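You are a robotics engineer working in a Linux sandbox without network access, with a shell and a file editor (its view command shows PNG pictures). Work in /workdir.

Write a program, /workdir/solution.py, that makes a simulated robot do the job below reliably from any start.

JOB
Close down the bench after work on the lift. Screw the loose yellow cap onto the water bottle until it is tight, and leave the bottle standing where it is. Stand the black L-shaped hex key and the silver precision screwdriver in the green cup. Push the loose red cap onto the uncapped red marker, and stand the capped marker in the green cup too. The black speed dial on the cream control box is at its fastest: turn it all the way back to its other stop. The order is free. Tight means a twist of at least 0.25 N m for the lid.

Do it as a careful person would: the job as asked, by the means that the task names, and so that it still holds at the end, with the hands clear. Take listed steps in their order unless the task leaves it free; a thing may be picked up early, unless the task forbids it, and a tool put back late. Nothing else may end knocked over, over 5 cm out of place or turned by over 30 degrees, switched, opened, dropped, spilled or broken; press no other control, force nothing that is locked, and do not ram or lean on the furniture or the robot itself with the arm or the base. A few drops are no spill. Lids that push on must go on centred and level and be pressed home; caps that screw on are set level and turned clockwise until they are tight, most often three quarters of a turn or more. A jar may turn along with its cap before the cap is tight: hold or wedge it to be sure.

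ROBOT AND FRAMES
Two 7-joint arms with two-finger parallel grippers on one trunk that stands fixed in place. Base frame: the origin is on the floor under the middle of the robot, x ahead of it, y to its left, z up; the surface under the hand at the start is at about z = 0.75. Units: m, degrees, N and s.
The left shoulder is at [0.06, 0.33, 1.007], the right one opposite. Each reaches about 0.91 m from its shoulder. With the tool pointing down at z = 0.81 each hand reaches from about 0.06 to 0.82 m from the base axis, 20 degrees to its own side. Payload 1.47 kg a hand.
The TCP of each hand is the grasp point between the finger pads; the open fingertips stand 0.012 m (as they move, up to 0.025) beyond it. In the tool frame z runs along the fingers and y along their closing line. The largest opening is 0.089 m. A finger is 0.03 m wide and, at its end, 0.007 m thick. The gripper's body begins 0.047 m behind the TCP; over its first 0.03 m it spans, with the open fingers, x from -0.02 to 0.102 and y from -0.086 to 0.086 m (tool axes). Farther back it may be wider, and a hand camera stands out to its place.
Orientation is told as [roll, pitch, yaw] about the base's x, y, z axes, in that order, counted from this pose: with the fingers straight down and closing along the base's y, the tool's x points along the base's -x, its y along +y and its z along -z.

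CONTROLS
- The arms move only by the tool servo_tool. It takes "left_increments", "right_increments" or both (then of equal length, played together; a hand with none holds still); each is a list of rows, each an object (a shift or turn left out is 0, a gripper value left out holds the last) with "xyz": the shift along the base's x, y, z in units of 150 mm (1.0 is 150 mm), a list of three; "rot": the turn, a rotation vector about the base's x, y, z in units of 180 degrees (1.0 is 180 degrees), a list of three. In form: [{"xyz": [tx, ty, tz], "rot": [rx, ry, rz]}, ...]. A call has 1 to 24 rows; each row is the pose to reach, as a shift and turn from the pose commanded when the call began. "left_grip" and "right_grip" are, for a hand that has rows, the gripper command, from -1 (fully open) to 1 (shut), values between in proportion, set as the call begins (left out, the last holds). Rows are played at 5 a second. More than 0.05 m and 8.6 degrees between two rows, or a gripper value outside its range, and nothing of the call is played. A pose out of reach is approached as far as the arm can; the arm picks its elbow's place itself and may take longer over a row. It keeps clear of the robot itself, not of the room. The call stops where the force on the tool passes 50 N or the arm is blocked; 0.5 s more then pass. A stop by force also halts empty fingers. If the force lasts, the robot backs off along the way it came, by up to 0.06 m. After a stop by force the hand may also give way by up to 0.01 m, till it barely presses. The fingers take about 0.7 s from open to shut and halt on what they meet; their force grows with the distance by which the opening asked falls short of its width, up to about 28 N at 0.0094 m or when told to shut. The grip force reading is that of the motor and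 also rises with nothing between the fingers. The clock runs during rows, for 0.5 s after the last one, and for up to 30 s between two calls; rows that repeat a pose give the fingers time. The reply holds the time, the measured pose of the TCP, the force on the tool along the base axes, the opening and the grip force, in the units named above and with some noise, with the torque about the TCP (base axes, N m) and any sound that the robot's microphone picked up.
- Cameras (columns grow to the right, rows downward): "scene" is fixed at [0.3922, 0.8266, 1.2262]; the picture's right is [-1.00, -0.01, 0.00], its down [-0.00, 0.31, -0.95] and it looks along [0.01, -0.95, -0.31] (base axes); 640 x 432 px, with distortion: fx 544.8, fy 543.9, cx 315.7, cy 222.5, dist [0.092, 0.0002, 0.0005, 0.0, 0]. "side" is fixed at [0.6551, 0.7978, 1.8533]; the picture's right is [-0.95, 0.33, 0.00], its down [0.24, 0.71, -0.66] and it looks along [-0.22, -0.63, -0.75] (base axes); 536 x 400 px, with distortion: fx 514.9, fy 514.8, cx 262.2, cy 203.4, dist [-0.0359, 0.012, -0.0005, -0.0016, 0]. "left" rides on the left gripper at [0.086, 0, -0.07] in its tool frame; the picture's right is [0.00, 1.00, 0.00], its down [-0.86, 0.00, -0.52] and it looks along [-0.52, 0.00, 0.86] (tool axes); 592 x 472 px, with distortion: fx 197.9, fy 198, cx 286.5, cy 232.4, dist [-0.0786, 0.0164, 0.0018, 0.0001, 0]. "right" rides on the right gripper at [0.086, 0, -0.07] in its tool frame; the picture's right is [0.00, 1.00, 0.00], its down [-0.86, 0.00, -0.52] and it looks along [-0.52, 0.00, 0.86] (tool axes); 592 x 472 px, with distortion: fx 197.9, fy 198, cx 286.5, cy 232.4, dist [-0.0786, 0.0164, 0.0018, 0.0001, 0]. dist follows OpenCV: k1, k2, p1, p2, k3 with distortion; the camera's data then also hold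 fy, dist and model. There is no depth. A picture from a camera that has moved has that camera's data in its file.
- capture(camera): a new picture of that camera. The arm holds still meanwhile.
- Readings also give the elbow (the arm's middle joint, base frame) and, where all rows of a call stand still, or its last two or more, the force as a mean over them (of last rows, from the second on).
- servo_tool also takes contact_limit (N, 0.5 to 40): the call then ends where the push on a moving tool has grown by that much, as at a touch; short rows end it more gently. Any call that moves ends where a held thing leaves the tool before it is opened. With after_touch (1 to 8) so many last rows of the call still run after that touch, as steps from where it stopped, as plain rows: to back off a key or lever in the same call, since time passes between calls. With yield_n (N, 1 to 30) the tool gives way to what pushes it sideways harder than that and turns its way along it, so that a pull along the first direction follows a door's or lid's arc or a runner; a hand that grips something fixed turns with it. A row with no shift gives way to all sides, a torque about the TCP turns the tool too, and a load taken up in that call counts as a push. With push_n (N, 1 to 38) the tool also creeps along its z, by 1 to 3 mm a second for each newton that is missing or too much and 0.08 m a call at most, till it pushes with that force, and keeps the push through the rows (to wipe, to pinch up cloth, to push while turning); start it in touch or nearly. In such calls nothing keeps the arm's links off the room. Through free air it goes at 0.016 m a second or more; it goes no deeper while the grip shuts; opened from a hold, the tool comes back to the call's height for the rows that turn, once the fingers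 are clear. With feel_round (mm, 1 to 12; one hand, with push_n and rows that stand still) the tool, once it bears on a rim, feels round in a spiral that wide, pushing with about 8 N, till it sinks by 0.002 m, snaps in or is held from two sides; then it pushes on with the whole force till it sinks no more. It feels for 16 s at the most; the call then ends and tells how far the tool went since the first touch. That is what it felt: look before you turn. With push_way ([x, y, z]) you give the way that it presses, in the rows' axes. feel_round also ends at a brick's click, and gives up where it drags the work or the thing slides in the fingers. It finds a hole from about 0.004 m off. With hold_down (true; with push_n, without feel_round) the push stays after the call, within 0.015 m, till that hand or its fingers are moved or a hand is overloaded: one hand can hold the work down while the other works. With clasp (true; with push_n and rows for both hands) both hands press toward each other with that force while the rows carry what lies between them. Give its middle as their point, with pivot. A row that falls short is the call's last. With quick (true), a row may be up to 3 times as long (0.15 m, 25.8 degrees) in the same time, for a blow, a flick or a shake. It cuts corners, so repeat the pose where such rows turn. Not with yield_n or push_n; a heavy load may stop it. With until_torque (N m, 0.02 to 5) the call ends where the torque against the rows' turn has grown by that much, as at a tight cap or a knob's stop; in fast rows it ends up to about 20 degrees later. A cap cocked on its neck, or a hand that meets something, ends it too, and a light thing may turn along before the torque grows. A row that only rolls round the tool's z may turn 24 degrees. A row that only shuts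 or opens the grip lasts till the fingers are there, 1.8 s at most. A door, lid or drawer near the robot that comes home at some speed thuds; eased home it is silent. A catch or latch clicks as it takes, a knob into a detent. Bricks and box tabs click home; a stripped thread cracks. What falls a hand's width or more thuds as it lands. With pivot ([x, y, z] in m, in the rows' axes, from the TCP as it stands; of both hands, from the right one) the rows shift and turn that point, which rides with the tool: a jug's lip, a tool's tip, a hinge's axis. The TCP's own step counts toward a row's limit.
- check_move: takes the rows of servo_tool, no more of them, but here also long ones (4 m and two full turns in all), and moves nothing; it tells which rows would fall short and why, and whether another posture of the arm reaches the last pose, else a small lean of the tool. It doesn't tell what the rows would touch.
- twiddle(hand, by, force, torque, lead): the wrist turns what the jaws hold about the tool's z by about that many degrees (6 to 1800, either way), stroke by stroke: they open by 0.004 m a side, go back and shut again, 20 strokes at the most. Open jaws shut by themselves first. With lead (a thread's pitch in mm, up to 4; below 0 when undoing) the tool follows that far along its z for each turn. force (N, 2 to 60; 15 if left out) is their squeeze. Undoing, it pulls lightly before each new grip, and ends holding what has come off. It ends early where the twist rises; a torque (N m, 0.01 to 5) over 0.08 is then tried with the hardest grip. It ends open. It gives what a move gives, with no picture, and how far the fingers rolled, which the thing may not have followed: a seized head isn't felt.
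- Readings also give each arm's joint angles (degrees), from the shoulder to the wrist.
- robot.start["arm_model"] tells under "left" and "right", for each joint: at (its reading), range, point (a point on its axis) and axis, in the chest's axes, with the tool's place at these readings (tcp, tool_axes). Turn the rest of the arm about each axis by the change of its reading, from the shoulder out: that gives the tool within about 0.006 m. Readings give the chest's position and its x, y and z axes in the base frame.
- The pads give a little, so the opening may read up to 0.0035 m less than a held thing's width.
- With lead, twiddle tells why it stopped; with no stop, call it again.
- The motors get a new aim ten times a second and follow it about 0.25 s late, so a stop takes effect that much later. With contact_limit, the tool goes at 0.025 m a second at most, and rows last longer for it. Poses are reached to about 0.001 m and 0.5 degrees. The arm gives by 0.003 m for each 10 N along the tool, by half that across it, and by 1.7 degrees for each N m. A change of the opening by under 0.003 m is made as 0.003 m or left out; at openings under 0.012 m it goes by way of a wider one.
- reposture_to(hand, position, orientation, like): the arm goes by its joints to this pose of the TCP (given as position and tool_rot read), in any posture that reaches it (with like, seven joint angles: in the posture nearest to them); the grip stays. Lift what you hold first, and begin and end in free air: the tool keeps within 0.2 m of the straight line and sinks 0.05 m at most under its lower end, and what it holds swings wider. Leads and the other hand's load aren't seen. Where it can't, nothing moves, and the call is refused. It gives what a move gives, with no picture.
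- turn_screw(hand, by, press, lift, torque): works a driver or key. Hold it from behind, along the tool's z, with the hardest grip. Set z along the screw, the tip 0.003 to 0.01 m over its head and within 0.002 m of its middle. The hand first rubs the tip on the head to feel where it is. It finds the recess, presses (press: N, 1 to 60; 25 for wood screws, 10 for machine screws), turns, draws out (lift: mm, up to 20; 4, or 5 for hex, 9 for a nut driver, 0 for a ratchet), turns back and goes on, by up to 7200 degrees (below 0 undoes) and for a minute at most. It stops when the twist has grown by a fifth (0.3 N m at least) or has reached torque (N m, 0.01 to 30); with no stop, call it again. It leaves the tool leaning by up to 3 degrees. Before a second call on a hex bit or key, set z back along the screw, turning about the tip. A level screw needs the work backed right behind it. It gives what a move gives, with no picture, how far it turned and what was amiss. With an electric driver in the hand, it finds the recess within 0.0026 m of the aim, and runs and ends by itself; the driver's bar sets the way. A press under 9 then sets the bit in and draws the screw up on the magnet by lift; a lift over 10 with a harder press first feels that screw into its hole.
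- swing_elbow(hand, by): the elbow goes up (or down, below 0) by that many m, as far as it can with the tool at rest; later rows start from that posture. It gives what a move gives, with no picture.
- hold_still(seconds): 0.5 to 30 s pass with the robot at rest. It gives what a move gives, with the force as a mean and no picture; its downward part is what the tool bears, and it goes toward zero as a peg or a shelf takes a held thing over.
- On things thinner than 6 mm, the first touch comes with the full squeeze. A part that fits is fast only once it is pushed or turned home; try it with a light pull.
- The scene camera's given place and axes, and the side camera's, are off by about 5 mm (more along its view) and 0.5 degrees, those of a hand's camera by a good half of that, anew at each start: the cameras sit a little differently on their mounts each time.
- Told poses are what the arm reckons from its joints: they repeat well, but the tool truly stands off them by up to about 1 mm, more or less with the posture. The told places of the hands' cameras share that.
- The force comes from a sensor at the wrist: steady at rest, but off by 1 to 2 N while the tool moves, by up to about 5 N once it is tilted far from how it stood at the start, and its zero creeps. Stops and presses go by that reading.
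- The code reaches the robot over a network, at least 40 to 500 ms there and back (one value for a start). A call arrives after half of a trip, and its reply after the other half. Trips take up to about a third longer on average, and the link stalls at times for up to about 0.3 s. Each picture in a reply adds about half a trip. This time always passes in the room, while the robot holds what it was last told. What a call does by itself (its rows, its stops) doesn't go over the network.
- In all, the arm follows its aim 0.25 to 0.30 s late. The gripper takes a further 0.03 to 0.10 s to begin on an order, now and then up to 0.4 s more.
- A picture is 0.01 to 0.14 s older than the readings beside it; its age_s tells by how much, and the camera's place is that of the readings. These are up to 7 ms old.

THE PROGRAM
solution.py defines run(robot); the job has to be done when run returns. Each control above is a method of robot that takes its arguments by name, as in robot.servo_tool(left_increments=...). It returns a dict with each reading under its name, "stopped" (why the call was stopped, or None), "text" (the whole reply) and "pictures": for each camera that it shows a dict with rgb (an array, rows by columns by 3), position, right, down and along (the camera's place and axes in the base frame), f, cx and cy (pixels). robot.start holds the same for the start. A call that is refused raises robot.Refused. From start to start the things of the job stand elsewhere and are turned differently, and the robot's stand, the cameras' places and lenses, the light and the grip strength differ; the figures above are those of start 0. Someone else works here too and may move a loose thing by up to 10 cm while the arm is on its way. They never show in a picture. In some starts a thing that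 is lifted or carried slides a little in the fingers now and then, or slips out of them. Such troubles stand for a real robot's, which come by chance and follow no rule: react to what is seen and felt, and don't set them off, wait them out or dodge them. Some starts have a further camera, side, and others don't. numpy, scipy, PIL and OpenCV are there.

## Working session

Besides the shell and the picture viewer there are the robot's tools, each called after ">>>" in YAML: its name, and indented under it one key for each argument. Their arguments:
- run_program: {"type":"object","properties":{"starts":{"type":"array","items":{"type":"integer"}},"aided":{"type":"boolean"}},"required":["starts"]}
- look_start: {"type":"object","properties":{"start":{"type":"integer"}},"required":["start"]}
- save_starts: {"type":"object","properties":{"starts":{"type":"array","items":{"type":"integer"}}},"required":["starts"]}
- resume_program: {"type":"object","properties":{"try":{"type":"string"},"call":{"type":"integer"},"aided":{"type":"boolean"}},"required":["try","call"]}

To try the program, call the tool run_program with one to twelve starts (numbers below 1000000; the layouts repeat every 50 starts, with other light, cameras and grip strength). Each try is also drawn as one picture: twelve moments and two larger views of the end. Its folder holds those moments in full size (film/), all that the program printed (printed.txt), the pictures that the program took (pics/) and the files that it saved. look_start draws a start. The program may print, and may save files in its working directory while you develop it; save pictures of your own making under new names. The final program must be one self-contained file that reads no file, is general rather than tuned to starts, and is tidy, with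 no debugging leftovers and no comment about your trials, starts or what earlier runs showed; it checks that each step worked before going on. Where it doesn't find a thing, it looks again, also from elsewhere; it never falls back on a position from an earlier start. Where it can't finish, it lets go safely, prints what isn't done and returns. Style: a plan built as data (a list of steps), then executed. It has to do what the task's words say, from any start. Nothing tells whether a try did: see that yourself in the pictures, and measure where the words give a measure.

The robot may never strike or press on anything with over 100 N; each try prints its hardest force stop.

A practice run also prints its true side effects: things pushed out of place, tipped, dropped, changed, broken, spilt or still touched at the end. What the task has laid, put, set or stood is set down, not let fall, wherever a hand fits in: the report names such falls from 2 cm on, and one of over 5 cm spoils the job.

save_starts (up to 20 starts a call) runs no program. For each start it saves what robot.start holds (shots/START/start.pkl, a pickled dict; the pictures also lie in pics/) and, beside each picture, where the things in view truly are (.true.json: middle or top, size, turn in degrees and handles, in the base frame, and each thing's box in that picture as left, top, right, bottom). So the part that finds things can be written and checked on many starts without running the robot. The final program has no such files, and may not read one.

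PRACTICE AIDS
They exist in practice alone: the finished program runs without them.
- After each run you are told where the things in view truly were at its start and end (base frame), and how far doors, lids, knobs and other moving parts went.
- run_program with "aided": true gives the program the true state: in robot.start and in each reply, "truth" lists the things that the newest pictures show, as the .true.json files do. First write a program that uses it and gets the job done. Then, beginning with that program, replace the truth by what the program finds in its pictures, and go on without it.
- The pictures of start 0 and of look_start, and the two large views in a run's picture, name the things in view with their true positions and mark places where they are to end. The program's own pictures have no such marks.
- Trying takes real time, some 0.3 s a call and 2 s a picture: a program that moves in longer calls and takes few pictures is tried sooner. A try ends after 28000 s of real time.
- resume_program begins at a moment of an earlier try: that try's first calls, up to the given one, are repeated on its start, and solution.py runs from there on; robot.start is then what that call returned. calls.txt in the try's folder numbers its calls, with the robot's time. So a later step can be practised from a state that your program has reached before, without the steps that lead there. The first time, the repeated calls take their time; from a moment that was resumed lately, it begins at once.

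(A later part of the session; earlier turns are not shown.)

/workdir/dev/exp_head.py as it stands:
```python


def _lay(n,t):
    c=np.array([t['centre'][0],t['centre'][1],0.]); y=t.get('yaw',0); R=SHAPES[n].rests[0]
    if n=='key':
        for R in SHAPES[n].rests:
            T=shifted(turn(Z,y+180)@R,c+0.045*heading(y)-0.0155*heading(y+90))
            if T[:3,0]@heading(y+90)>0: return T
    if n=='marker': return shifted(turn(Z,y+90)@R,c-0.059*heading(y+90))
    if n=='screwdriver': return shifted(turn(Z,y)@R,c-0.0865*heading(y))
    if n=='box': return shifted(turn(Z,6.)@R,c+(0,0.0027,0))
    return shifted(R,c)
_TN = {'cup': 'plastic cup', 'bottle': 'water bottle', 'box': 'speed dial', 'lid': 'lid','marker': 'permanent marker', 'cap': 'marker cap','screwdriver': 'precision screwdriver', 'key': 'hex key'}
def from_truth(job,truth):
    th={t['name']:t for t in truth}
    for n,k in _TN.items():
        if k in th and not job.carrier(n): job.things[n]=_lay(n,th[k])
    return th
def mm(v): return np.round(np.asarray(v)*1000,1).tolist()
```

```bash
cd /workdir; cat src/f_handling.py; cat src/e_bench.py
```

```text
# ---------------------------------------------------------------- picking up and setting down

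@dataclass
class Hold:
    """How a lying thing may be taken: the least, best and most of each measure."""
    along: tuple            # the place on its axis
    lean: tuple             # the fingers' lean toward its free end, degrees
    free_end: float         # 1 or -1: the way along its axis to the end that sticks out of the hand
    roll: float = 12.0


HOLDS = {
    "key": [Hold((0.077, 0.084, 0.087), (36.0, 47.0, 56.0), -1.0, roll=0.0),
            Hold((0.011, 0.012, 0.015), (36.0, 45.0, 52.0), 1.0, roll=0.0)],
    "screwdriver": [Hold((0.095, 0.109, 0.115), (15.0, 38.0, 50.0), -1.0)],
    "marker": [Hold((0.012, 0.036, 0.052), (-15.0, 10.0, 45.0), 1.0)],
    "capped marker": [Hold((0.008, 0.015, 0.024), (20.0, 42.0, 55.0), 1.0),
                      Hold((0.111, 0.12, 0.127), (20.0, 42.0, 55.0), -1.0)],
    "cap": [Hold((0.03, 0.037, 0.042), (15.0, 35.0, 55.0), -1.0)],
    "lid": [Hold((0.013, 0.014, 0.015), (50.0, 55.0, 58.0), -1.0, roll=0.0)],
}
UPRIGHT_HOLDS = {"lid": (0.0055, 50.0), "cap": (0.023, 25.0)}       # the fingertips' height, the most lean
PLAY = 0.016                                                        # by which the fingers open wider than a thing
HOLLOW = 0.2                                                        # the least hollowness of an open end


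def centred(grip):
    """The grip after the pads have brought the thing's axis into the plane between them."""
    axis, point = grip[:3, 2], at(grip, (0, 0, max(0.0, -grip[:3, 3] @ grip[:3, 2])))
    hinge = unit(np.cross(axis, axis * (1, 0, 1)) + 1e-12)
    return shifted(turned(grip, point, hinge, np.degrees(abs(np.arcsin(axis[1])))), -point[1] * Y)


def awkwardness(T):
    """How far a tool pose is from pointing down with its fingers side by side."""
    return T[2, 2] + 2 * abs(T[2, 1])


class Handler(Bench):
    """Takes things from the bench and sets them down on it."""

    def grasps(self, name, T, anyhow=False, count=500):
        """Tool poses that take the resting thing, and how well each agrees with its hold."""
        random = self.random
        if not SHAPES[name].has_heading(T):
            height, most = UPRIGHT_HOLDS[name]
            lean = random.uniform(-25, most, count) * (random.random(count) < 0.6)
            if T[2, 2] < 0:
                lean, height = random.uniform(50, 58, count), height - 0.003
            poses = straddle(T[:3, 3], random.uniform(-180, 180, count), lean, 0.0, WIDTHS[name], TABLE + height)
            return poses, -0.05 * abs(lean)
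        holds, length = HOLDS[name], np.ptp(SHAPES[name].outline[:, 2])
        if anyhow and length > 0.04:
            along = (0.012, 0.5 * length, min(length - 0.008, 0.11))
            holds = [Hold(along, (0.0, 0.0, 52.0), end, holds[0].roll) for end in (1.0, -1.0)]
        poses, merits = [], []
        for rank, hold in enumerate(holds):
            along, lean = random.triangular(*hold.along, count), random.uniform(hold.lean[0], hold.lean[2], count)
            roll = hold.roll * random.uniform(-1, 1, count) * (random.random(count) < 0.5)
            poses.append(straddle(T[:3, 3] + along[:, None] * T[:3, 2], bearing(hold.free_end * T[:3, 2]), lean, roll,
                                  WIDTHS[name] + PLAY, TABLE + (0.0018 if name == "key" else 0.003)))
            merits.append(-25 * abs(along - hold.along[1]) - 0.02 * abs(lean - hold.lean[1]) - 0.06 * abs(roll)
                          - 0.5 * rank)
        return np.concatenate(poses), np.concatenate(merits)

    def choose_grasps(self, name, hands, suits, anyhow):
        """Hands and grasps, the best first; suits tells how well a hand and grip serve what comes next."""
        T, choices = self.locate(name), []
        poses, merits = self.grasps(name, T, anyhow)
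        for hand in hands:
            space = self.space(hand, [name, OTHER[hand]], WIDTHS[name] + PLAY)
            total = merits + space.merits(poses)
            best = best_first(total, 40)
            for k in best[np.isfinite(space.merits(shifted(poses[best], HOVER * Z)))][::3]:
                later = suits(hand, np.linalg.inv(poses[k]) @ T) if suits else 0.0
                choices.append((total[k] + later, hand, poses[k]))
        return [choice[1:] for choice in sorted(choices, key=lambda choice: -choice[0]) if np.isfinite(choice[0])]

    def hover_over(self, name, choices):
        """Takes a hand over the thing for one of the grasps; gives the hand and its grip, or None."""
        for hand in dict.fromkeys(hand for hand, _ in choices):
            self.make_way(OTHER[hand], self.things[name][:3, 3])
            grasps = np.array([grasp for h, grasp in choices if h == hand][:5])
            k = self.go(hand, shifted(grasps, HOVER * Z), WIDTHS[name] + PLAY, lambda k: grasps[k][None])
            if k is not None:
                return hand, np.linalg.inv(grasps[k]) @ self.things[name]
        return None

    def close_in(self, hand, name, grip):
        """Lowers the open fingers round the thing, looking on the way; False if it is no longer there."""
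        for height in (0.024, 0.0):
            last, views = self.things[name], [self.look(hand)]
            self.notice_changes(views, name)
            T = self.refit(name, views)
            if T is None or apart(name, last, T) > 0.015:
                return False
            grasp = T @ np.linalg.inv(grip)
            if self.space(hand, [name]).hand_gaps(grasp) < 0.001:
                return False
            self.line(hand, shifted(grasp, (self.rig.pose(hand) - grasp)[2, 3] * Z))
            self.line(hand, shifted(grasp, height * Z), step=0.005 if height else 0.003, contact_limit=4.0)
            if self.rig.pose(hand)[2, 3] > grasp[2, 3] + height + 0.003:
                return False
        return True

    def grip(self, hand, name):
        """Shuts the fingers on the thing between them; opens them again and gives False if they miss it."""
        if name == "key":
            self.fingers(hand, 0.013)
            self.press(hand, -Z, 5.0, rows=8)
        self.fingers(hand, 0.0)
        if abs(self.rig.opening(hand) - WIDTHS[name]) > min(0.004, 0.4 * WIDTHS[name]):
            self.fingers(hand, WIDTHS[name] + PLAY)
            return False
        self.held[hand] = name, centred(np.linalg.inv(self.rig.pose(hand)) @ self.things.pop(name))
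        return True

    def find_mouth(self, name, hands):
        """Looks at the ends of a fallen lid or cap, so that its pose has the open end at the origin."""
        shape, hollows = SHAPES[name], {}
        length, lies = shape.outline[:, 2].max(), shape.has_heading(self.locate(name))
        for height, way in ((0.0, -1.0), (length, 1.0)):
            end, outward = at(self.locate(name), height * Z), way * self.things[name][:3, 2]
            wanted = -unit(outward + 0.6 * Z)
            for hand in sorted(hands, key=lambda hand: -SIDE[hand] * end[1]) if outward[2] > -0.9 else []:
                self.make_way(OTHER[hand], end)
                view = self.watch(hand, end, (-20, 55), (0.06, 0.14), lambda sights: 12 * sights @ wanted)
                if view:
                    if self.refit(name, [view]) is not None and unit(view.camera[:3, 3] - end) @ outward > 0.4:
                        hollows[way] = hollowness(view, self.things[name], height, WIDTHS[name] / 2)
                    break
        if not hollows or lies != shape.has_heading(self.locate(name)):
            raise Trouble(f"could not look at the ends of the {name}")
        if hollows.get(1.0, HOLLOW) > hollows.get(-1.0, HOLLOW):
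            self.things[name] = end_for_end(shape, self.things[name])

    def take(self, name, hands, suits=None, anyhow=False):
        """Picks a thing up, first setting it right way up or in a better place if need be; gives the hand."""
        free, moves = [hand for hand in HANDS if hand not in self.held], 0
        for _ in range(7):
            upset = name in self.fallen or SHAPES[name].has_heading(self.locate(name))
            if upset and name in UPRIGHT_HOLDS and not anyhow:
                self.find_mouth(name, free)
                upward = self.things[name][2, 2]
                if upward < (0.5 if name == "lid" else -0.5):
                    self.set_down(self.take(name, free, anyhow=True), SHAPES[name].rests[int(upward < -0.5)])
                    continue
            reached = self.hover_over(name, self.choose_grasps(name, hands, suits, anyhow))
            if reached is None and (anyhow or moves == 2):
                break
            if reached is None:
                moves += 1
                self.set_down(self.take(name, free, anyhow=True))
                continue
            hand, grip = reached
            taken = self.close_in(hand, name, grip) and self.grip(hand, name)
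            self.shift(hand, HOVER * Z, step=0.02)
            if taken:
                return hand
        raise Trouble(f"found no way to pick up the {name}")

    def set_down(self, hand, rest=None):
        """Lays the load on a free place in front of the robot from where it is easy to take again."""
        name, grip = self.held[hand]
        shape, count = SHAPES[name], 600
        spins = turn(Z, np.arange(0, 360, 5.0) if shape.round else [0.0])
        rests = [T for rest in (shape.rests if rest is None else [rest]) for T in rest @ spins]
        rest = min(rests, key=lambda rest: awkwardness(rest @ np.linalg.inv(grip)))
        rest = shifted(rest, -at(rest, shape.middle) * (1, 1, 0))
        spots = self.random.uniform((0.42, -0.35, 0.0), (0.62, 0.35, 0.0), (count, 3))
        moves = pose(spots) @ turn(Z, self.random.uniform(-180, 180, count))
        goals = moves @ rest @ np.linalg.inv(grip)
        space = self.space(hand, [OTHER[hand]], WIDTHS[name] + PLAY)
        room = space.tree.query(apply(moves @ rest, shape.outline[::6]) + 0.02 * Z)[0].min(-1)
        merits = space.merits(goals) + 40 * np.minimum(room, 0.11) - 4 * ~lies_within(self.top, spots, 0.14)
        again, liking = self.grasps(name, rest, count=40)
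        best = best_first(merits, 120)
        merits[best] += np.max([self.space(h, [name, OTHER[h]], WIDTHS[name] + PLAY, loaded=False).merits(
            moves[best] @ again[liking.argmax()]) for h in HANDS] + [np.full(len(best), -3.0)], 0)
        best = best[best_first(merits[best], 6)]
        if len(best):
            self.make_way(OTHER[hand], goals[best[0], :3, 3])
        k = self.go(hand, shifted(goals[best], 0.04 * Z), onward=lambda k: goals[best[k]][None])
        if k is None:
            raise Trouble(f"found no place to set down the {name}")
        self.notice_changes([self.look(hand)])
        self.line(hand, shifted(goals[best[k]], -0.004 * Z), step=0.003, contact_limit=3.0)
        self.things[name] = moves[best[k]] @ rest
        self.release(hand, PLAY)
        self.shift(hand, HOVER * Z, step=0.02)
        self.refit(name, [self.look(hand)])


# ---------------------------------------------------------------- what is where, and getting about

PARKED = {hand: tool((0.3, 0.52 * SIDE[hand], 1.08), 70.0 * SIDE[hand]) for hand in HANDS}
LOOKOUTS = [((0.42, 0.3, 1.05), 80.0), ((0.55, 0.16, 1.05), 10.0), ((0.36, 0.12, 1.05), 120.0),
            ((0.56, 0.4, 1.05), 30.0), ((0.33, 0.42, 1.05), -40.0), ((0.42, 0.1, 1.05), -30.0)]
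HOVER = 0.07
TALL = ("bottle", "closed bottle", "cup")
WIDTHS = {"lid": 2 * LID_RADIUS, "cap": 2 * PEN_RADIUS, "marker": 2 * PEN_RADIUS, "capped marker": 2 * PEN_RADIUS,
          "key": 2 * KEY_RADIUS, "screwdriver": 0.015}


def near(T, name, reach=0.14):
    x, y, _ = at(T, SHAPES[name].middle)
    return x - reach, x + reach, y - reach, y + reach


def apart(name, A, B):
    """How far the thing's outline lies apart between two of its poses."""
    return np.linalg.norm(apply(A, SHAPES[name].outline) - apply(B, SHAPES[name].outline), axis=1).max()


class Bench:
    """Keeps track of the things, looks at them and moves the hands among them."""

    def __init__(self, robot):
        self.rig, self.random = Rig(robot), np.random.default_rng(0)
        self.loose = ["cup", "box", "bottle", "marker", "lid", "cap", "screwdriver", "key"]
        self.things, self.in_cup, self.held, self.fallen = {}, {}, {}, set()
        self.top, self.clutter, self.earlier, self.wood = None, np.zeros((0, 3)), [], dict.fromkeys(HANDS, WOOD)
        self.first_pictures = {hand: [robot.start["pictures"][hand]] for hand in HANDS}
        self.mounts = {hand: np.linalg.inv(self.rig.pose(hand)) @ told_camera(self.first_pictures[hand][0])
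                       for hand in HANDS}
        self.first_stances = [self.stance(hand, self.first_pictures[hand][0]) for hand in HANDS]

    def carrier(self, name):
        return next((hand for hand, (load, _) in self.held.items() if load == name), None)

    def carried(self, hand):
        return self.rig.pose(hand) @ self.held[hand][1]

    def poses(self):
        """Where each thing is whose place is known."""
        in_cup = {name: self.things["cup"] @ T for name, T in self.in_cup.items() if "cup" in self.things}
        return {**self.things, **in_cup, **{name: self.carried(hand) for hand, (name, _) in self.held.items()}}

    def missing(self):
        return [name for name in self.loose if name not in self.poses() and name not in self.in_cup]

    def join(self, first, second, whole):
        """Notes that two things have become one."""
        self.loose = [name for name in self.loose if name not in (first, second)] + [whole]
        self.things.pop(second, None)
        if first in self.things:
            self.things[whole] = self.things.pop(first)

    # ---- looking

    def stance(self, hand, picture):
        """A picture with the pose of its hand, and the pieces of that hand and of the other arm."""
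        own, other = ([apply(self.rig.pose(h), piece) for piece in gripper_outlines(self.rig.opening(h))]
                      for h in (hand, OTHER[hand]))
        spheres = self.rig.spheres(OTHER[hand])
        other += [skin(sphere[None] * (1, 1, 1, 1.15), 40) for sphere in spheres[spheres[:, 3] > 0.02]]
        return hand, picture, self.rig.pose(hand), own, other

    def view(self, hand, picture, T, own, other):
        view = View(picture, T @ self.mounts[hand], self.wood[hand], other).hiding(before=own)
        view.cues()
        self.wood[hand] = view.wood
        if self.top is not None:
            view.back_with(self.top)
        return view

    def look(self, hand):
        return self.view(*self.stance(hand, self.rig.picture(hand)))

    def without_others(self, views, name=None, *beside):
        """The views without the robot and the known things, as far as they can hide or resemble the one named."""
        poses, cues, cleared = self.poses(), SHAPES[name].cues if name else (), []
        parts = [(part.cue, apply(T, part.outline)) for other, T in poses.items()
                 if other != name and other not in beside for part in SHAPES[other].parts]
        for view in views:
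            far = view.depth(apply(poses[name], SHAPES[name].outline)).mean() if name in poses else np.inf
            alike, before, behind = [], [], []
            for cue, piece in parts + [("", piece) for piece in view.other_arm]:
                (alike if cue in cues else behind if view.depth(piece).min() > far else before).append(piece)
            cleared.append(view.hiding(alike, before, behind))
        return cleared

    def refit(self, name, views, *beside):
        """Finds a thing again at or near its last place; forgets it if it is not there."""
        views, last = self.without_others(views, name, *beside), self.things.pop(name)
        T = search(name, views, self.top, self.earlier, near(last, name), last)
        if T is not None:
            self.things[name] = T
        return T

    def notice_changes(self, views, *but):
        """Follows any thing that the views show to have left its place."""
        for name, last in list(self.things.items()):
            shape = SHAPES[name]
            clear = [] if name in but else self.without_others(views, name)
            if (any(patch.shares.min() > 0.5 for patch in patches_of(shape, last, clear, 0.9))
                    and match_of(shape, last, clear, 1.6) < 0.6 * shape.least_match):
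                T = search(name, clear, self.top, self.earlier, near(last, name), last)
                self.things[name] = last if T is None else T

    def lookout_stances(self, lookout):
        (x, y, z), camera_side = lookout
        stances = []
        for hand in HANDS:
            goal = tool((x, y * SIDE[hand], z), camera_side * SIDE[hand])
            if hand not in self.held and self.go(hand, goal[None], FULL_OPEN) is not None:
                stances.append(self.stance(hand, self.rig.picture(hand)))
        return stances

    def first_views(self):
        """Looks over the bench, and learns from that how the cameras sit and where the bench ends."""
        stances = self.first_stances + self.lookout_stances(LOOKOUTS[0]) + self.lookout_stances(LOOKOUTS[1])
        for hand in HANDS:
            pictures = [picture for h, picture, *_ in stances if h == hand]
            self.mounts[hand] = find_mount(pictures, self.mounts[hand], self.rig.opening(hand))
        views = [self.view(*stance) for stance in stances]
        self.top = find_bench_top(self.without_others(views))
        for view in views:
            view.back_with(self.top)
        return views

    def survey(self):
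        """Looks from one place after another until every loose thing is found."""
        first = self.top is None
        views, lookouts = (self.first_views(), LOOKOUTS[2:]) if first else ([], LOOKOUTS)
        for lookout in [None] * first + lookouts:
            if lookout:
                views += [self.view(*stance) for stance in self.lookout_stances(lookout)]
                self.notice_changes(views[-2:])
            for name in self.missing() if views else []:
                T = search(name, self.without_others(views, name), self.top, self.earlier)
                if T is not None:
                    self.things[name] = T
            if not self.missing():
                break
        if first:
            views = self.without_others(views)
            self.clutter = np.concatenate([find_clutter(views), fence_of(self.top)])
            known = [piece for name, T in self.things.items() for piece in pieces_of(name, T)]
            self.earlier = [view.hiding(alike=known) for view in views[:6]] if not self.missing() else []

    def locate(self, name):
        if name not in self.things:
            self.survey()
        if name not in self.things:
            raise Trouble(f"the {name} is not to be seen")
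        return self.things[name]

    def watch(self, hand, point, leans, distances, merit_of=None):
        """A view of the point from this hand, or None; merit_of tells how good each direction of sight is."""
        sides, lean, distance = self.random.uniform(*np.transpose([(-180, 180), leans, distances]), (400, 3)).T
        poses = tool(point, sides, lean) @ pose(-distance[:, None] * Z)
        eyes = at(poses, self.mounts[hand][:3, 3])
        sights = unit(point - eyes)
        merits = self.space(hand).merits(poses, 0.03) - 8 * distance + (merit_of(sights) if merit_of else 0.0)
        tall = [self.rig.spheres(OTHER[hand])] + [moved_spheres(T, SHAPES[name].spheres[::20])
                                                  for name, T in self.things.items() if name in TALL]
        rays = np.pad(np.linspace(eyes, point, 8, axis=1)[:, :5], ((0, 0), (0, 0), (0, 1)))
        merits -= 4 * (least_gap(rays, np.concatenate(tall)) < 0.02)
        behind = point + sights * (TABLE - point[2]) / np.minimum(sights[:, 2:], -0.01)
        merits -= 3 * ~lies_within(self.top, behind, min(0.08, point[2] - TABLE))
        return None if self.go(hand, poses[best_first(merits, 6)], 0.06) is None else self.look(hand)

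    def refit_load(self, hand, views, *beside):
        """Finds how the load really sits: it can have slid between the pads, or turned on them."""
        name, grip = self.held[hand]
        shape, T, views = SHAPES[name], self.rig.pose(hand), self.without_others(views, name, *beside)
        pinch = pose((0, 0, fingertip(WIDTHS[name]) - 0.008))
        x, y, z = T[:3, :3].T

        def fit(slid):
            fitted = refine(shape, T @ slid, views, (0.002 * x, 0.0008 * y, 0.002 * z),
                            (0.008 * x, 0.05 * y, 0.008 * z), (np.linalg.inv(slid) @ pinch)[:3, 3])
            return match_of(shape, fitted, views), np.linalg.inv(T) @ fitted

        match, slid = fit(grip)
        if match < 0.8:
            slides = [pinch @ pose((dx, 0, dz)) @ turn(Y, angle) @ np.linalg.inv(pinch) @ grip
                      for dx, dz in ((0, 0), (-0.008, 0), (0.008, 0), (0, 0.008), (0, -0.008))
                      for angle in (0, -8, 8, -17, 17, -28, 28, -40, 40)]
            other = fit(max(slides, key=lambda slide: match_of(shape, T @ slide, views, 2.0)))
            match, slid = other if other[0] > match + 0.1 else (match, slid)
        if match > 0.7 * shape.least_match:
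            self.held[hand] = name, slid
        return match

    # ---- moving

    def space(self, hand, leave_out=(), opening=None, loaded=True):
        """What this hand has to keep clear of, but for the things or the other hand that are left out."""
        name, grip = self.held.get(hand, (None, None))
        base = np.r_[self.rig.arms[OTHER[hand]].shoulder, 0.0] + [(0, 0, 0, 0.155), (0, 0, -0.17, 0.1)]
        spheres = [moved_spheres(T, SHAPES[thing].spheres) for thing, T in self.poses().items()
                   if thing not in leave_out and thing != name]
        spheres += [base] + ([] if OTHER[hand] in leave_out else [self.rig.spheres(OTHER[hand])])
        load = None
        if name and loaded:
            load = moved_spheres(grip, SHAPES[name].spheres[::1 + len(SHAPES[name].spheres) // 60])
        return Space(self.rig.arms[hand], np.concatenate([skin(np.concatenate(spheres)), self.clutter]),
                     self.rig.opening(hand) if opening is None else opening, load)

    def check_loads(self):
        for hand, (name, _) in list(self.held.items()):
            if self.rig.opening(hand) < 0.45 * WIDTHS[name]:
                del self.held[hand]
                self.fallen.add(name)
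                self.rig.call("hold_still", seconds=3.0)
                raise Trouble(f"the {name} slipped from the fingers")

    def play(self, hand, path, opening=None, **options):
        """Moves a hand, and makes sure afterwards that neither hand has lost its load."""
        stopped = self.rig.play(hand, path, opening, **options)
        self.check_loads()
        return stopped

    def line(self, hand, goal, opening=None, step=0.04, **options):
        path = between(self.rig.pose(hand), goal, step)
        return self.play(hand, np.concatenate([path, path[-1:]]), opening, **options)

    def shift(self, hand, by, **options):
        return self.line(hand, shifted(self.rig.pose(hand), by), **options)

    def fingers(self, hand, opening):
        self.play(hand, self.rig.pose(hand)[None], opening)

    def release(self, hand, by=0.012):
        self.held.pop(hand, None)
        self.fingers(hand, self.rig.opening(hand) + by)

    def press(self, hand, way, force, rows=1, **options):
        self.play(hand, np.array([self.rig.pose(hand)] * rows), push_n=force, push_way=list(way), **options)

    def travel(self, hand, space, goal, onward, opening, most_drift):
        """Goes to the goal by rows, or with no most_drift by way of a swing aloft; False if there is no way."""
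        start, posture = self.rig.pose(hand), self.rig.joints(hand)
        if most_drift:
            path = space.route(start, posture, goal, onward, most_drift)
            if path is None or not self.rig.gets_through(hand, np.concatenate([path, onward])):
                return False
            stopped = self.play(hand, path, opening)
        else:
            legs = space.detour(start, posture, goal, onward)
            if legs is None or not self.rig.gets_through(hand, legs[0]):
                return False
            stopped = self.play(hand, legs[0], opening)
            swung = not stopped and self.rig.reposture(hand, legs[2][0], legs[1])
            self.check_loads()
            if not stopped and not (swung and self.rig.gets_through(hand, np.concatenate([legs[2], onward]))):
                return False
            stopped = stopped or self.play(hand, legs[2])
        shift, spin = difference(self.rig.pose(hand), goal)
        if stopped or np.linalg.norm(shift) > 0.008 or np.linalg.norm(spin) > 0.07:
            raise Trouble(f"the {hand} hand did not get through: {stopped or 'it fell short'}")
        return True

    def go(self, hand, goals, opening=None, onward=lambda k: np.zeros((0, 4, 4))):
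        """Takes the hand to the first of the goals to which there is a way; gives its number, or None."""
        space = self.space(hand, opening=opening)
        manners = [(np.pi,), (None,)] if hand in self.held else [(1.0, None), (np.pi,)]
        for drifts, k in itertools.product(manners, range(len(goals))):
            if any(self.travel(hand, space, goals[k], onward(k), opening, drift) for drift in drifts):
                return k
        return None

    def park(self, hand):
        if np.linalg.norm(difference(self.rig.pose(hand), PARKED[hand])[0]) > 0.1:
            self.go(hand, shifted(PARKED[hand], np.array([0 * Z, 0.08 * Z, 0.08 * X])))

    def make_way(self, hand, point):
        """Leaves room for the other hand to work at the point. A load stays low, and well over the bench."""
        if hand not in self.held:
            return self.park(hand)
        space, now = self.space(hand), self.rig.pose(hand)
        x, y, spin = self.random.uniform((0.36, -0.1, -180), (0.68, 0.52, 180), (700, 3)).T
        poses = pose(np.stack([x, y * SIDE[hand], 0 * x], -1)) @ turn(Z, spin) @ pose(rotation=now[:3, :3])
        poses = np.concatenate([now[None], shifted(poses, (TABLE + HOVER - space.lowest(poses))[:, None] * Z)])
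        lane = np.pad(np.linspace(self.rig.arms[OTHER[hand]].shoulder, point, 8), ((0, 0), (0, 1)))
        arm = np.concatenate([moved_spheres(poses, space.all), space.arm.link_spheres(space.arm.solve(poses)[0])], 1)
        room = least_gap(arm * (1, 1, 0, 1), lane * (1, 1, 0, 1))
        shift, spin = difference(now, poses)
        merits = (space.merits(poses, 0.03) + 40 * np.minimum(room, 0.2) - 3 * np.linalg.norm(shift, axis=1)
                  - 0.4 * np.linalg.norm(spin, axis=1) - 3 * ~lies_within(self.top, poses[:, :3, 3], 0.1))
        if room[0] < 0.18 and merits.argmax() > 0:
            self.go(hand, poses[best_first(merits, 4)])
```

View /workdir/runs/022_start7/film.png

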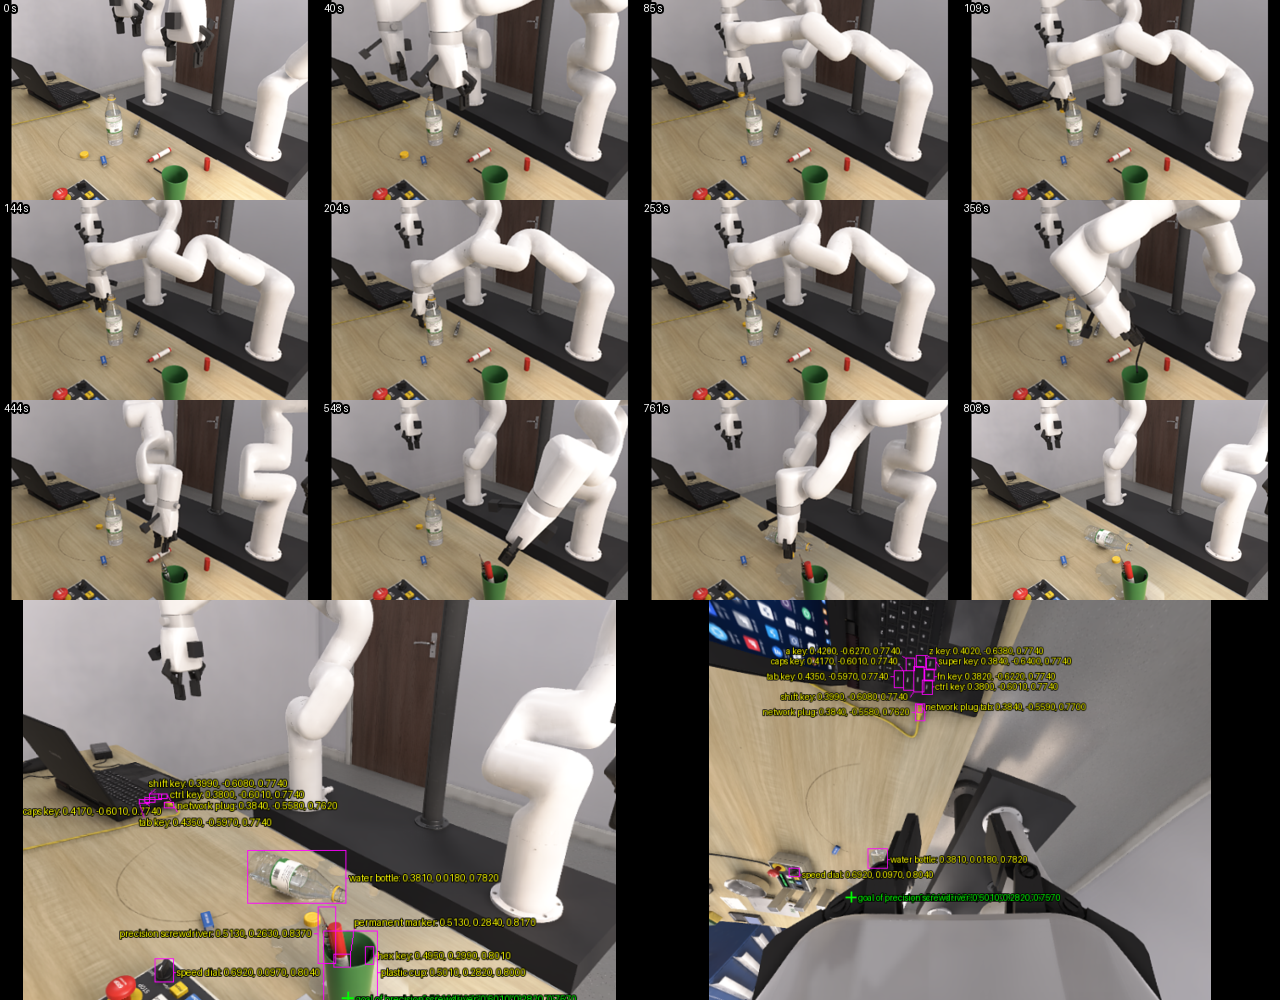

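```bash
cd /workdir; grep -n "" runs/022_start7/log.txt | grep -v "clutter\|  found\|\. check\|repost . None" | awk '$2>=300 || $1 ~ /:3[0-9][0-9]/ || $1 ~ /:4[0-9][0-9]/' | sed -n '/:30[0-9]/,$p' | grep -n "bottle" | cut -c1-170 | head -30; cat dev/off.py; cat dev/debug.py
```

```text
13:181:325   619 close_bottle
33:201:359   677 close_bottle
53:221:394   735 close_bottle
"""Offline: rebuild the job and its views from the pickles of a dev run."""
import sys,pickle,json,glob,time
exec(''.join(open(f).read() for f in sorted(glob.glob('src/[a-z]_*.py'))))
exec(open('dev/exp_head.py').read())
def load(f): return pickle.load(open(f,'rb'))
S0=load('shots/0/start.pkl')
def rundir(r): return 'runs/'+r
def job_at(r,*ns):
    """job as it was at the last of the looks, and the views"""
    ds=[load(rundir(r)+'/s%03d.pkl'%n) for n in ns]; d=ds[-1]
    class R: start={**S0,**d['state']}
    job=Job(R); job.__dict__.update(d['job']); job.rig.state.update(d['state'])
    job.truth={}
    for x in ds: job.truth.update(x['truth'])
    def st(s):
        if len(s)==5: return s
        h,pic,T,p=s; return (h,pic,T,p[:7],p[7:]) if h=='left' else (h,pic,T,p[7:14],p[:7]+p[14:])
    return job,[job.view(*st(x['stance'])) for x in ds]
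def centre(name,T):
    if name=='box': return at(T,(0,-0.0027,0.054))
    if name=='capped marker': return at(T,(0,0,0.059))
    if name=='screwdriver': return at(T,(0,0,0.0865))
    if 'bottle' in name or name=='neck': return at(T,(0,0,0.1065))
    return at(T,SHAPES[name].middle)
_TN.update({'capped marker':'permanent marker','closed bottle':'water bottle','neck':'water bottle'})
def err(job,name,T):
    t=job.truth.get(_TN[name]); return None if t is None or T is None else mm(centre(name,T)-t['centre'])
def cue_image(v):
    m=v.cues(); im=np.zeros(v.rgb.shape,np.float32)
    for k,c in(('steel',(110,110,110)),('pale',(145,145,145)),('red',(0,0,255)),('yellow',(0,255,255)),('green',(0,200,0)),('blue',(255,60,0))): im+=m[k][...,None]*np.array(c)
    im[v.backed==0]=im[v.backed==0]*0.7+(60,50,0); im[v.seen==0]=im[v.seen==0]*0.5+(80,0,80); return im.clip(0,255).astype(np.uint8)
def tile(v,items,size=380,cue=False,focus=0,pad=25):
    """crop round items[focus] with all items=(name,T) drawn"""
    im=cue_image(v) if cue else v.rgb[...,::-1].astype(np.uint8)
    p=v.project(apply(items[focus][1],SHAPES[items[focus][0]].outline)); p=np.clip(p,0,v.rgb.shape[1::-1]); c=(p.min(0)+p.max(0))/2; s=np.ptp(p,axis=0).max()+2*pad; k=size/s
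    M=np.array([[k,0,size/2-k*c[0]],[0,k,size/2-k*c[1]]]); im=cv2.warpAffine(im,M,(size,size),flags=cv2.INTER_CUBIC)
    for j,(n,T) in enumerate(items):
        for piece in pieces_of(n,T):
            if v.depth(piece).min()>0.01:
                q=v.project(piece)@M[:,:2].T+M[:,2]; cv2.polylines(im,[cv2.convexHull(np.round(np.clip(q,-4000,4000)*16).astype(np.int32))],True,[(255,0,255),(255,255,0),(0,255,0)][j%3],1,cv2.LINE_AA,4)
    return im
def sheet(ims,n=4,out='dev/m.png'):
    ims=list(ims)
    while len(ims)%n: ims.append(ims[0]*0)
    cv2.imwrite(out,np.vstack([np.hstack(ims[k:k+n]) for k in range(0,len(ims),n)]))
def truth_of(i):
    th={}
    for f in glob.glob(f'shots/{i}/pics/*.true.json'):
        for t in json.load(open(f))['things']: th[t['name']]=t
    return th
def looks_of(d): return sorted(int(f[-7:-4]) for f in glob.glob(d+'/s*.pkl'))


# ================================================================ DEV ONLY
import pickle as _pk, time as _time, functools as _ft, traceback as _tb
_D = dict(n=0, truth={}, job=None, depth=0, t0=_time.time(), ncall=0, pend=[])
_TN = {'cup': 'plastic cup', 'bottle': 'water bottle', 'closed bottle': 'water bottle', 'box': 'speed dial', 'lid': 'lid',
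       'marker': 'permanent marker', 'capped marker': 'permanent marker', 'cap': 'marker cap',
       'screwdriver': 'precision screwdriver', 'key': 'hex key'}
_log = open('log.txt', 'w')
def _p(*a):
    j = _D['job']; t = j.rig.state.get('t', 0) if j else 0
    print('%3d %5.0f' % (_D['ncall'], t), ' ' * _D['depth'] + ' '.join(str(x) for x in a), file=_log, flush=True)
def _r(v, k=1000, d=1): return np.round(np.asarray(v, float) * k, d).tolist()
def _centre(name, T):
    if name == 'box': return at(T, (0, -0.0027, 0.054))
    if name == 'capped marker': return at(T, (0, 0, 0.059))
    if name == 'screwdriver': return at(T, (0, 0, 0.0865))
    if name in ('bottle', 'closed bottle'): return at(T, (0, 0, 0.1065))
    return at(T, SHAPES[name].middle)
def _err(name, T):
    t = _D['truth'].get(_TN[name])
    if T is None: return 'None (true %s)' % (t and t['centre'])
    s = 'at %s' % _r(_centre(name, T), 1000, 0)
    if t:
        s += ' err %s' % _r(_centre(name, T) - t['centre'])
        if name == 'box': s += ' head %.1f dialyaw %s' % (bearing(T[:3, 0]), t.get('now'))
        elif SHAPES[name].has_heading(T) and abs(T[2, 2]) < 0.3:
            s += ' dyaw %.1f' % ((bearing(T[:3, 2]) - t['yaw'] - {'key': 180, 'screwdriver': 0}.get(name, 90) + 180) % 360 - 180)
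        else: s += ' tilt %.0f/%s' % (np.degrees(np.arccos(min(1, abs(T[2, 2])))), t.get('tilt'))
    return s
def _flush():
    j = _D['job']
    for n, view in _D['pend']:
        im = cv2.resize(view.rgb.astype(np.uint8)[..., ::-1], None, fx=2, fy=2, interpolation=cv2.INTER_CUBIC)
        for name, T in j.poses().items():
            for piece in pieces_of(name, T):
                if view.depth(piece).min() > 0.01:
                    h = cv2.convexHull(np.round(np.clip(view.project(piece) * 2 + 0.5, -4000, 4000) * 16).astype(np.int32))
                    cv2.polylines(im, [h], True, (255, 0, 255), 1, cv2.LINE_AA, 4)
        cv2.imwrite('o%03d.jpg' % n, im, [cv2.IMWRITE_JPEG_QUALITY, 85])
    _D['pend'] = []
_call = Rig.call
def _call2(self, name, **k):
    if name != 'capture' and _D['job'] and _D['pend']: _flush()
    before = {h: self.pose(h) for h in HANDS}
    _D['ncall'] += 1
    try: r = _call(self, name, **k)
    except Trouble as e:
        _p('  . REFUSED', e, k.get('hand') and (np.degrees(self.joints(k['hand'])).round().tolist(), np.round(k['like']).tolist(), _r(self.pose(k['hand'])[:3, 3], 1000, 0), _r(k['position'], 1000, 0))); raise
    for t in r.get('truth', []) if name == 'capture' else []: _D['truth'][t['name']] = t
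    if name == 'servo_tool':
        h = 'left' if 'left_increments' in k else 'right'
        opts = {a: b for a, b in k.items() if 'increments' not in a}
        if r['stopped'] or r.get('heard') or 'out of reach' in r['text'] or set(opts) - {'contact_limit', h + '_grip'} or opts.get(h + '_grip') == 1:
            _p('  .', h[0], len(k[h + '_increments']), 'rows', {a: np.round(b, 2).tolist() for a, b in opts.items()}, '->', _r(self.pose(h)[:3, 3]), 'op', _r(self.opening(h)),
               'F', r[h + '_ft_force'], 'M', r[h + '_moment'], str(r['stopped'])[:40], r.get('heard', ''), [str(v)[:110] for a, v in r.items() if 'out of reach' in a])
    if name == 'check_move' and any('fall short' in a for a in r): _p('  . check', r['text'][:130])
    if name == 'reposture_to': _p('  . repost', k['hand'][0], r['stopped'], np.round(np.degrees(self.joints(k['hand'])) - k['like']).tolist())
    return r
Rig.call = _call2
def _wrap(cls, name, after=None, enter=True):
    f = getattr(cls, name)
    def w(s, *a, **k):
        _D['job'] = s
        if enter: _p(name, *[x for x in a if isinstance(x, (str, float))])
        _D['depth'] += enter
        try: r = f(s, *a, **k)
        except Trouble as e:
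            if enter and not hasattr(e, 'told'): e.told = _p('TROUBLE', e)
            raise
        except Exception as e:
            if not hasattr(e, 'told'): e.told = _p('CRASH', _tb.format_exc()[-1200:])
            raise
        finally: _D['depth'] -= enter
        if after: after(s, r, *a)
        return r
    setattr(cls, name, w)
_stance = Bench.stance
def _stance2(s, hand, picture):
    r = _stance(s, hand, picture); n = picture['n'] = _D['ncall'] + (900 if _D['ncall'] == 0 and hand == 'right' else 0)
    d = {k: v for k, v in s.__dict__.items() if k not in ('rig', 'first_pictures', 'first_stances', 'spots', 'earlier')}
    _pk.dump(dict(job=d, state={k: v for k, v in s.rig.state.items() if k not in ('pictures', 'text')}, stance=r, truth=dict(_D['truth'])), open('s%03d.pkl' % n, 'wb'))
    return r
Bench.stance = _stance2
_wrap(Bench, 'view', lambda s, v, h, p, *a: _D['pend'].append((p['n'], v)), False)
def _after_survey(s, r):
    for n in s.loose: _p('  found', n, _err(n, s.poses().get(n)))
    _p('  clutter', len(s.clutter), 'top', np.round(s.top, 2).tolist()); _pk.dump(s.clutter, open('clutter.pkl', 'wb'))
_wrap(Bench, 'survey', _after_survey)
_wrap(Bench, 'refit', lambda s, r, n, *v: _p('refit', n, _err(n, r)), False)
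_wrap(Job, 'refit_bottle', lambda s, r, v: _p('neck', _err('bottle', r)), False)
_wrap(Bench, 'refit_load', lambda s, r, h, *a: _p('load', s.held[h][0], 'match %.2f' % r, _err(s.held[h][0], s.carried(h)), 'grip', _r(s.held[h][1][:3, 3]), _r(s.held[h][1][:3, 2], 1, 2)), False)
_wrap(Bench, 'go', lambda s, r, h, g, *a: r is None and _p('NO ROUTE', h, len(g)), False)
_wrap(Job, 'read_dial', lambda s, r, h: _p('dial', r, s.dial), False)
_wrap(Job, 'find_in_cup', lambda s, r, n, *a: _p('in cup', n, 'sure %.2f' % r[0], _err(n, s.things['cup'] @ r[1])), False)
_wrap(Job, 'cap_gap', lambda s, r, *a: _p('gap %.1f' % (1e3 * r)), False)
_wrap(Job, 'lid_on_neck', lambda s, r: _p('lid on neck', _err('lid', r)), False)
_wrap(Job, 'sits_well', lambda s, r, T: _p('sits', r, _r(T[:3, 3] - s.things['bottle'][:3, 3]), 'tilt %.1f' % np.degrees(np.arccos(min(1, T[2, 2])))), False)
_wrap(Job, 'turn_lid', lambda s, r, h, a: _p('turned', r, round(s.lid_turn), 'twist %.2f' % (s.rig.moment(h)[2] - a)), False)
_wrap(Job, 'find_mouth', lambda s, r, n, h: _p('mouth', n, _r(s.things[n][:3, 2], 1, 2), _D['truth'].get(_TN[n])))
_hol = hollowness
def hollowness(*a):
    r = _hol(*a); _p('hollowness %.2f' % r); return r
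_wrap(Job, 'look_at_cap', lambda s, r, *a: _p('cap in marker frame', _r((np.linalg.inv(r[0]) @ r[1])[:3, 3]), _r((np.linalg.inv(r[0]) @ r[1])[:3, 2], 1, 3)), False)
for _n in ('take', 'close_in', 'set_down', 'close_bottle', 'hold_bottle', 'seat_lid', 'grip_lid', 'lift_lid', 'turn_dial', 'cap_marker', 'push_cap', 'keep_capped_marker',
           'stand_in_cup', 'aim_over_cup', 'check_in_cup', 'recover', 'let_go', 'withdraw'):
    if hasattr(Job, _n): _wrap(Job, _n)
_run = run
def run(robot):
    try: _run(robot)
    except Exception:
        _p(_tb.format_exc()); print(_tb.format_exc()[-900:])
    _flush(); _p('END wall %.0f cpu %.0f' % (_time.time() - _D['t0'], _time.process_time()))
```

```bash
cd /workdir; grep -v "clutter\|  found\|\. check" runs/022_start7/log.txt | sed -n '181,270p' | cut -c1-160 | grep -v "refit lid\|close_in\|left_grip\|contact_limit"; cat runs/022_start7/calls.txt | sed -n '385,432p' | cut -c1-120
```

```text
342   649   take lid
352   664   set_down left
359   677   TROUBLE found no way to pick up the lid
359   677 recover
359   677 close_bottle
359   677  take lid
359   677   take lid
369   693   set_down left
377   707   take lid
387   724   set_down left
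394   735   TROUBLE found no way to pick up the lid
394   735 recover
394   735 close_bottle
394   735  take lid
394   735   take lid
404   755   set_down left
411   767   take lid
421   785   set_down left
429   802   TROUBLE found no way to pick up the lid
429   802 recover
429   802 let_go
429   802 withdraw
431   808 END wall 1153 cpu 108
385 720.7 s servo_tool
386 722.0 s servo_tool
387 723.6 s servo_tool
388 724.5 s check_move
389 728.7 s servo_tool
390 728.8 s capture
391 732.7 s servo_tool
392 733.7 s servo_tool
393 735.4 s servo_tool
394 735.4 s capture
395 739.8 s check_move
396 744.0 s servo_tool
397 744.1 s capture
398 745.3 s servo_tool
399 748.1 s servo_tool
400 748.2 s capture
401 749.3 s servo_tool
402 752.0 s servo_tool
403 753.2 s servo_tool
404 754.8 s servo_tool
405 755.8 s check_move
406 760.6 s servo_tool
407 760.7 s capture
408 764.6 s servo_tool
409 765.6 s servo_tool
410 767.3 s servo_tool
411 767.4 s capture
412 769.5 s check_move
413 774.0 s servo_tool
414 774.0 s capture
415 775.2 s servo_tool
416 778.1 s servo_tool
417 778.1 s capture
418 779.4 s servo_tool
419 782.0 s servo_tool
420 783.0 s servo_tool
421 784.7 s servo_tool
422 785.8 s check_move
423 791.2 s servo_tool
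424 795.5 s servo_tool
425 795.6 s capture
426 799.4 s servo_tool
427 800.4 s servo_tool
428 802.1 s servo_tool
429 802.1 s capture
430 803.2 s check_move
431 807.5 s servo_tool
```

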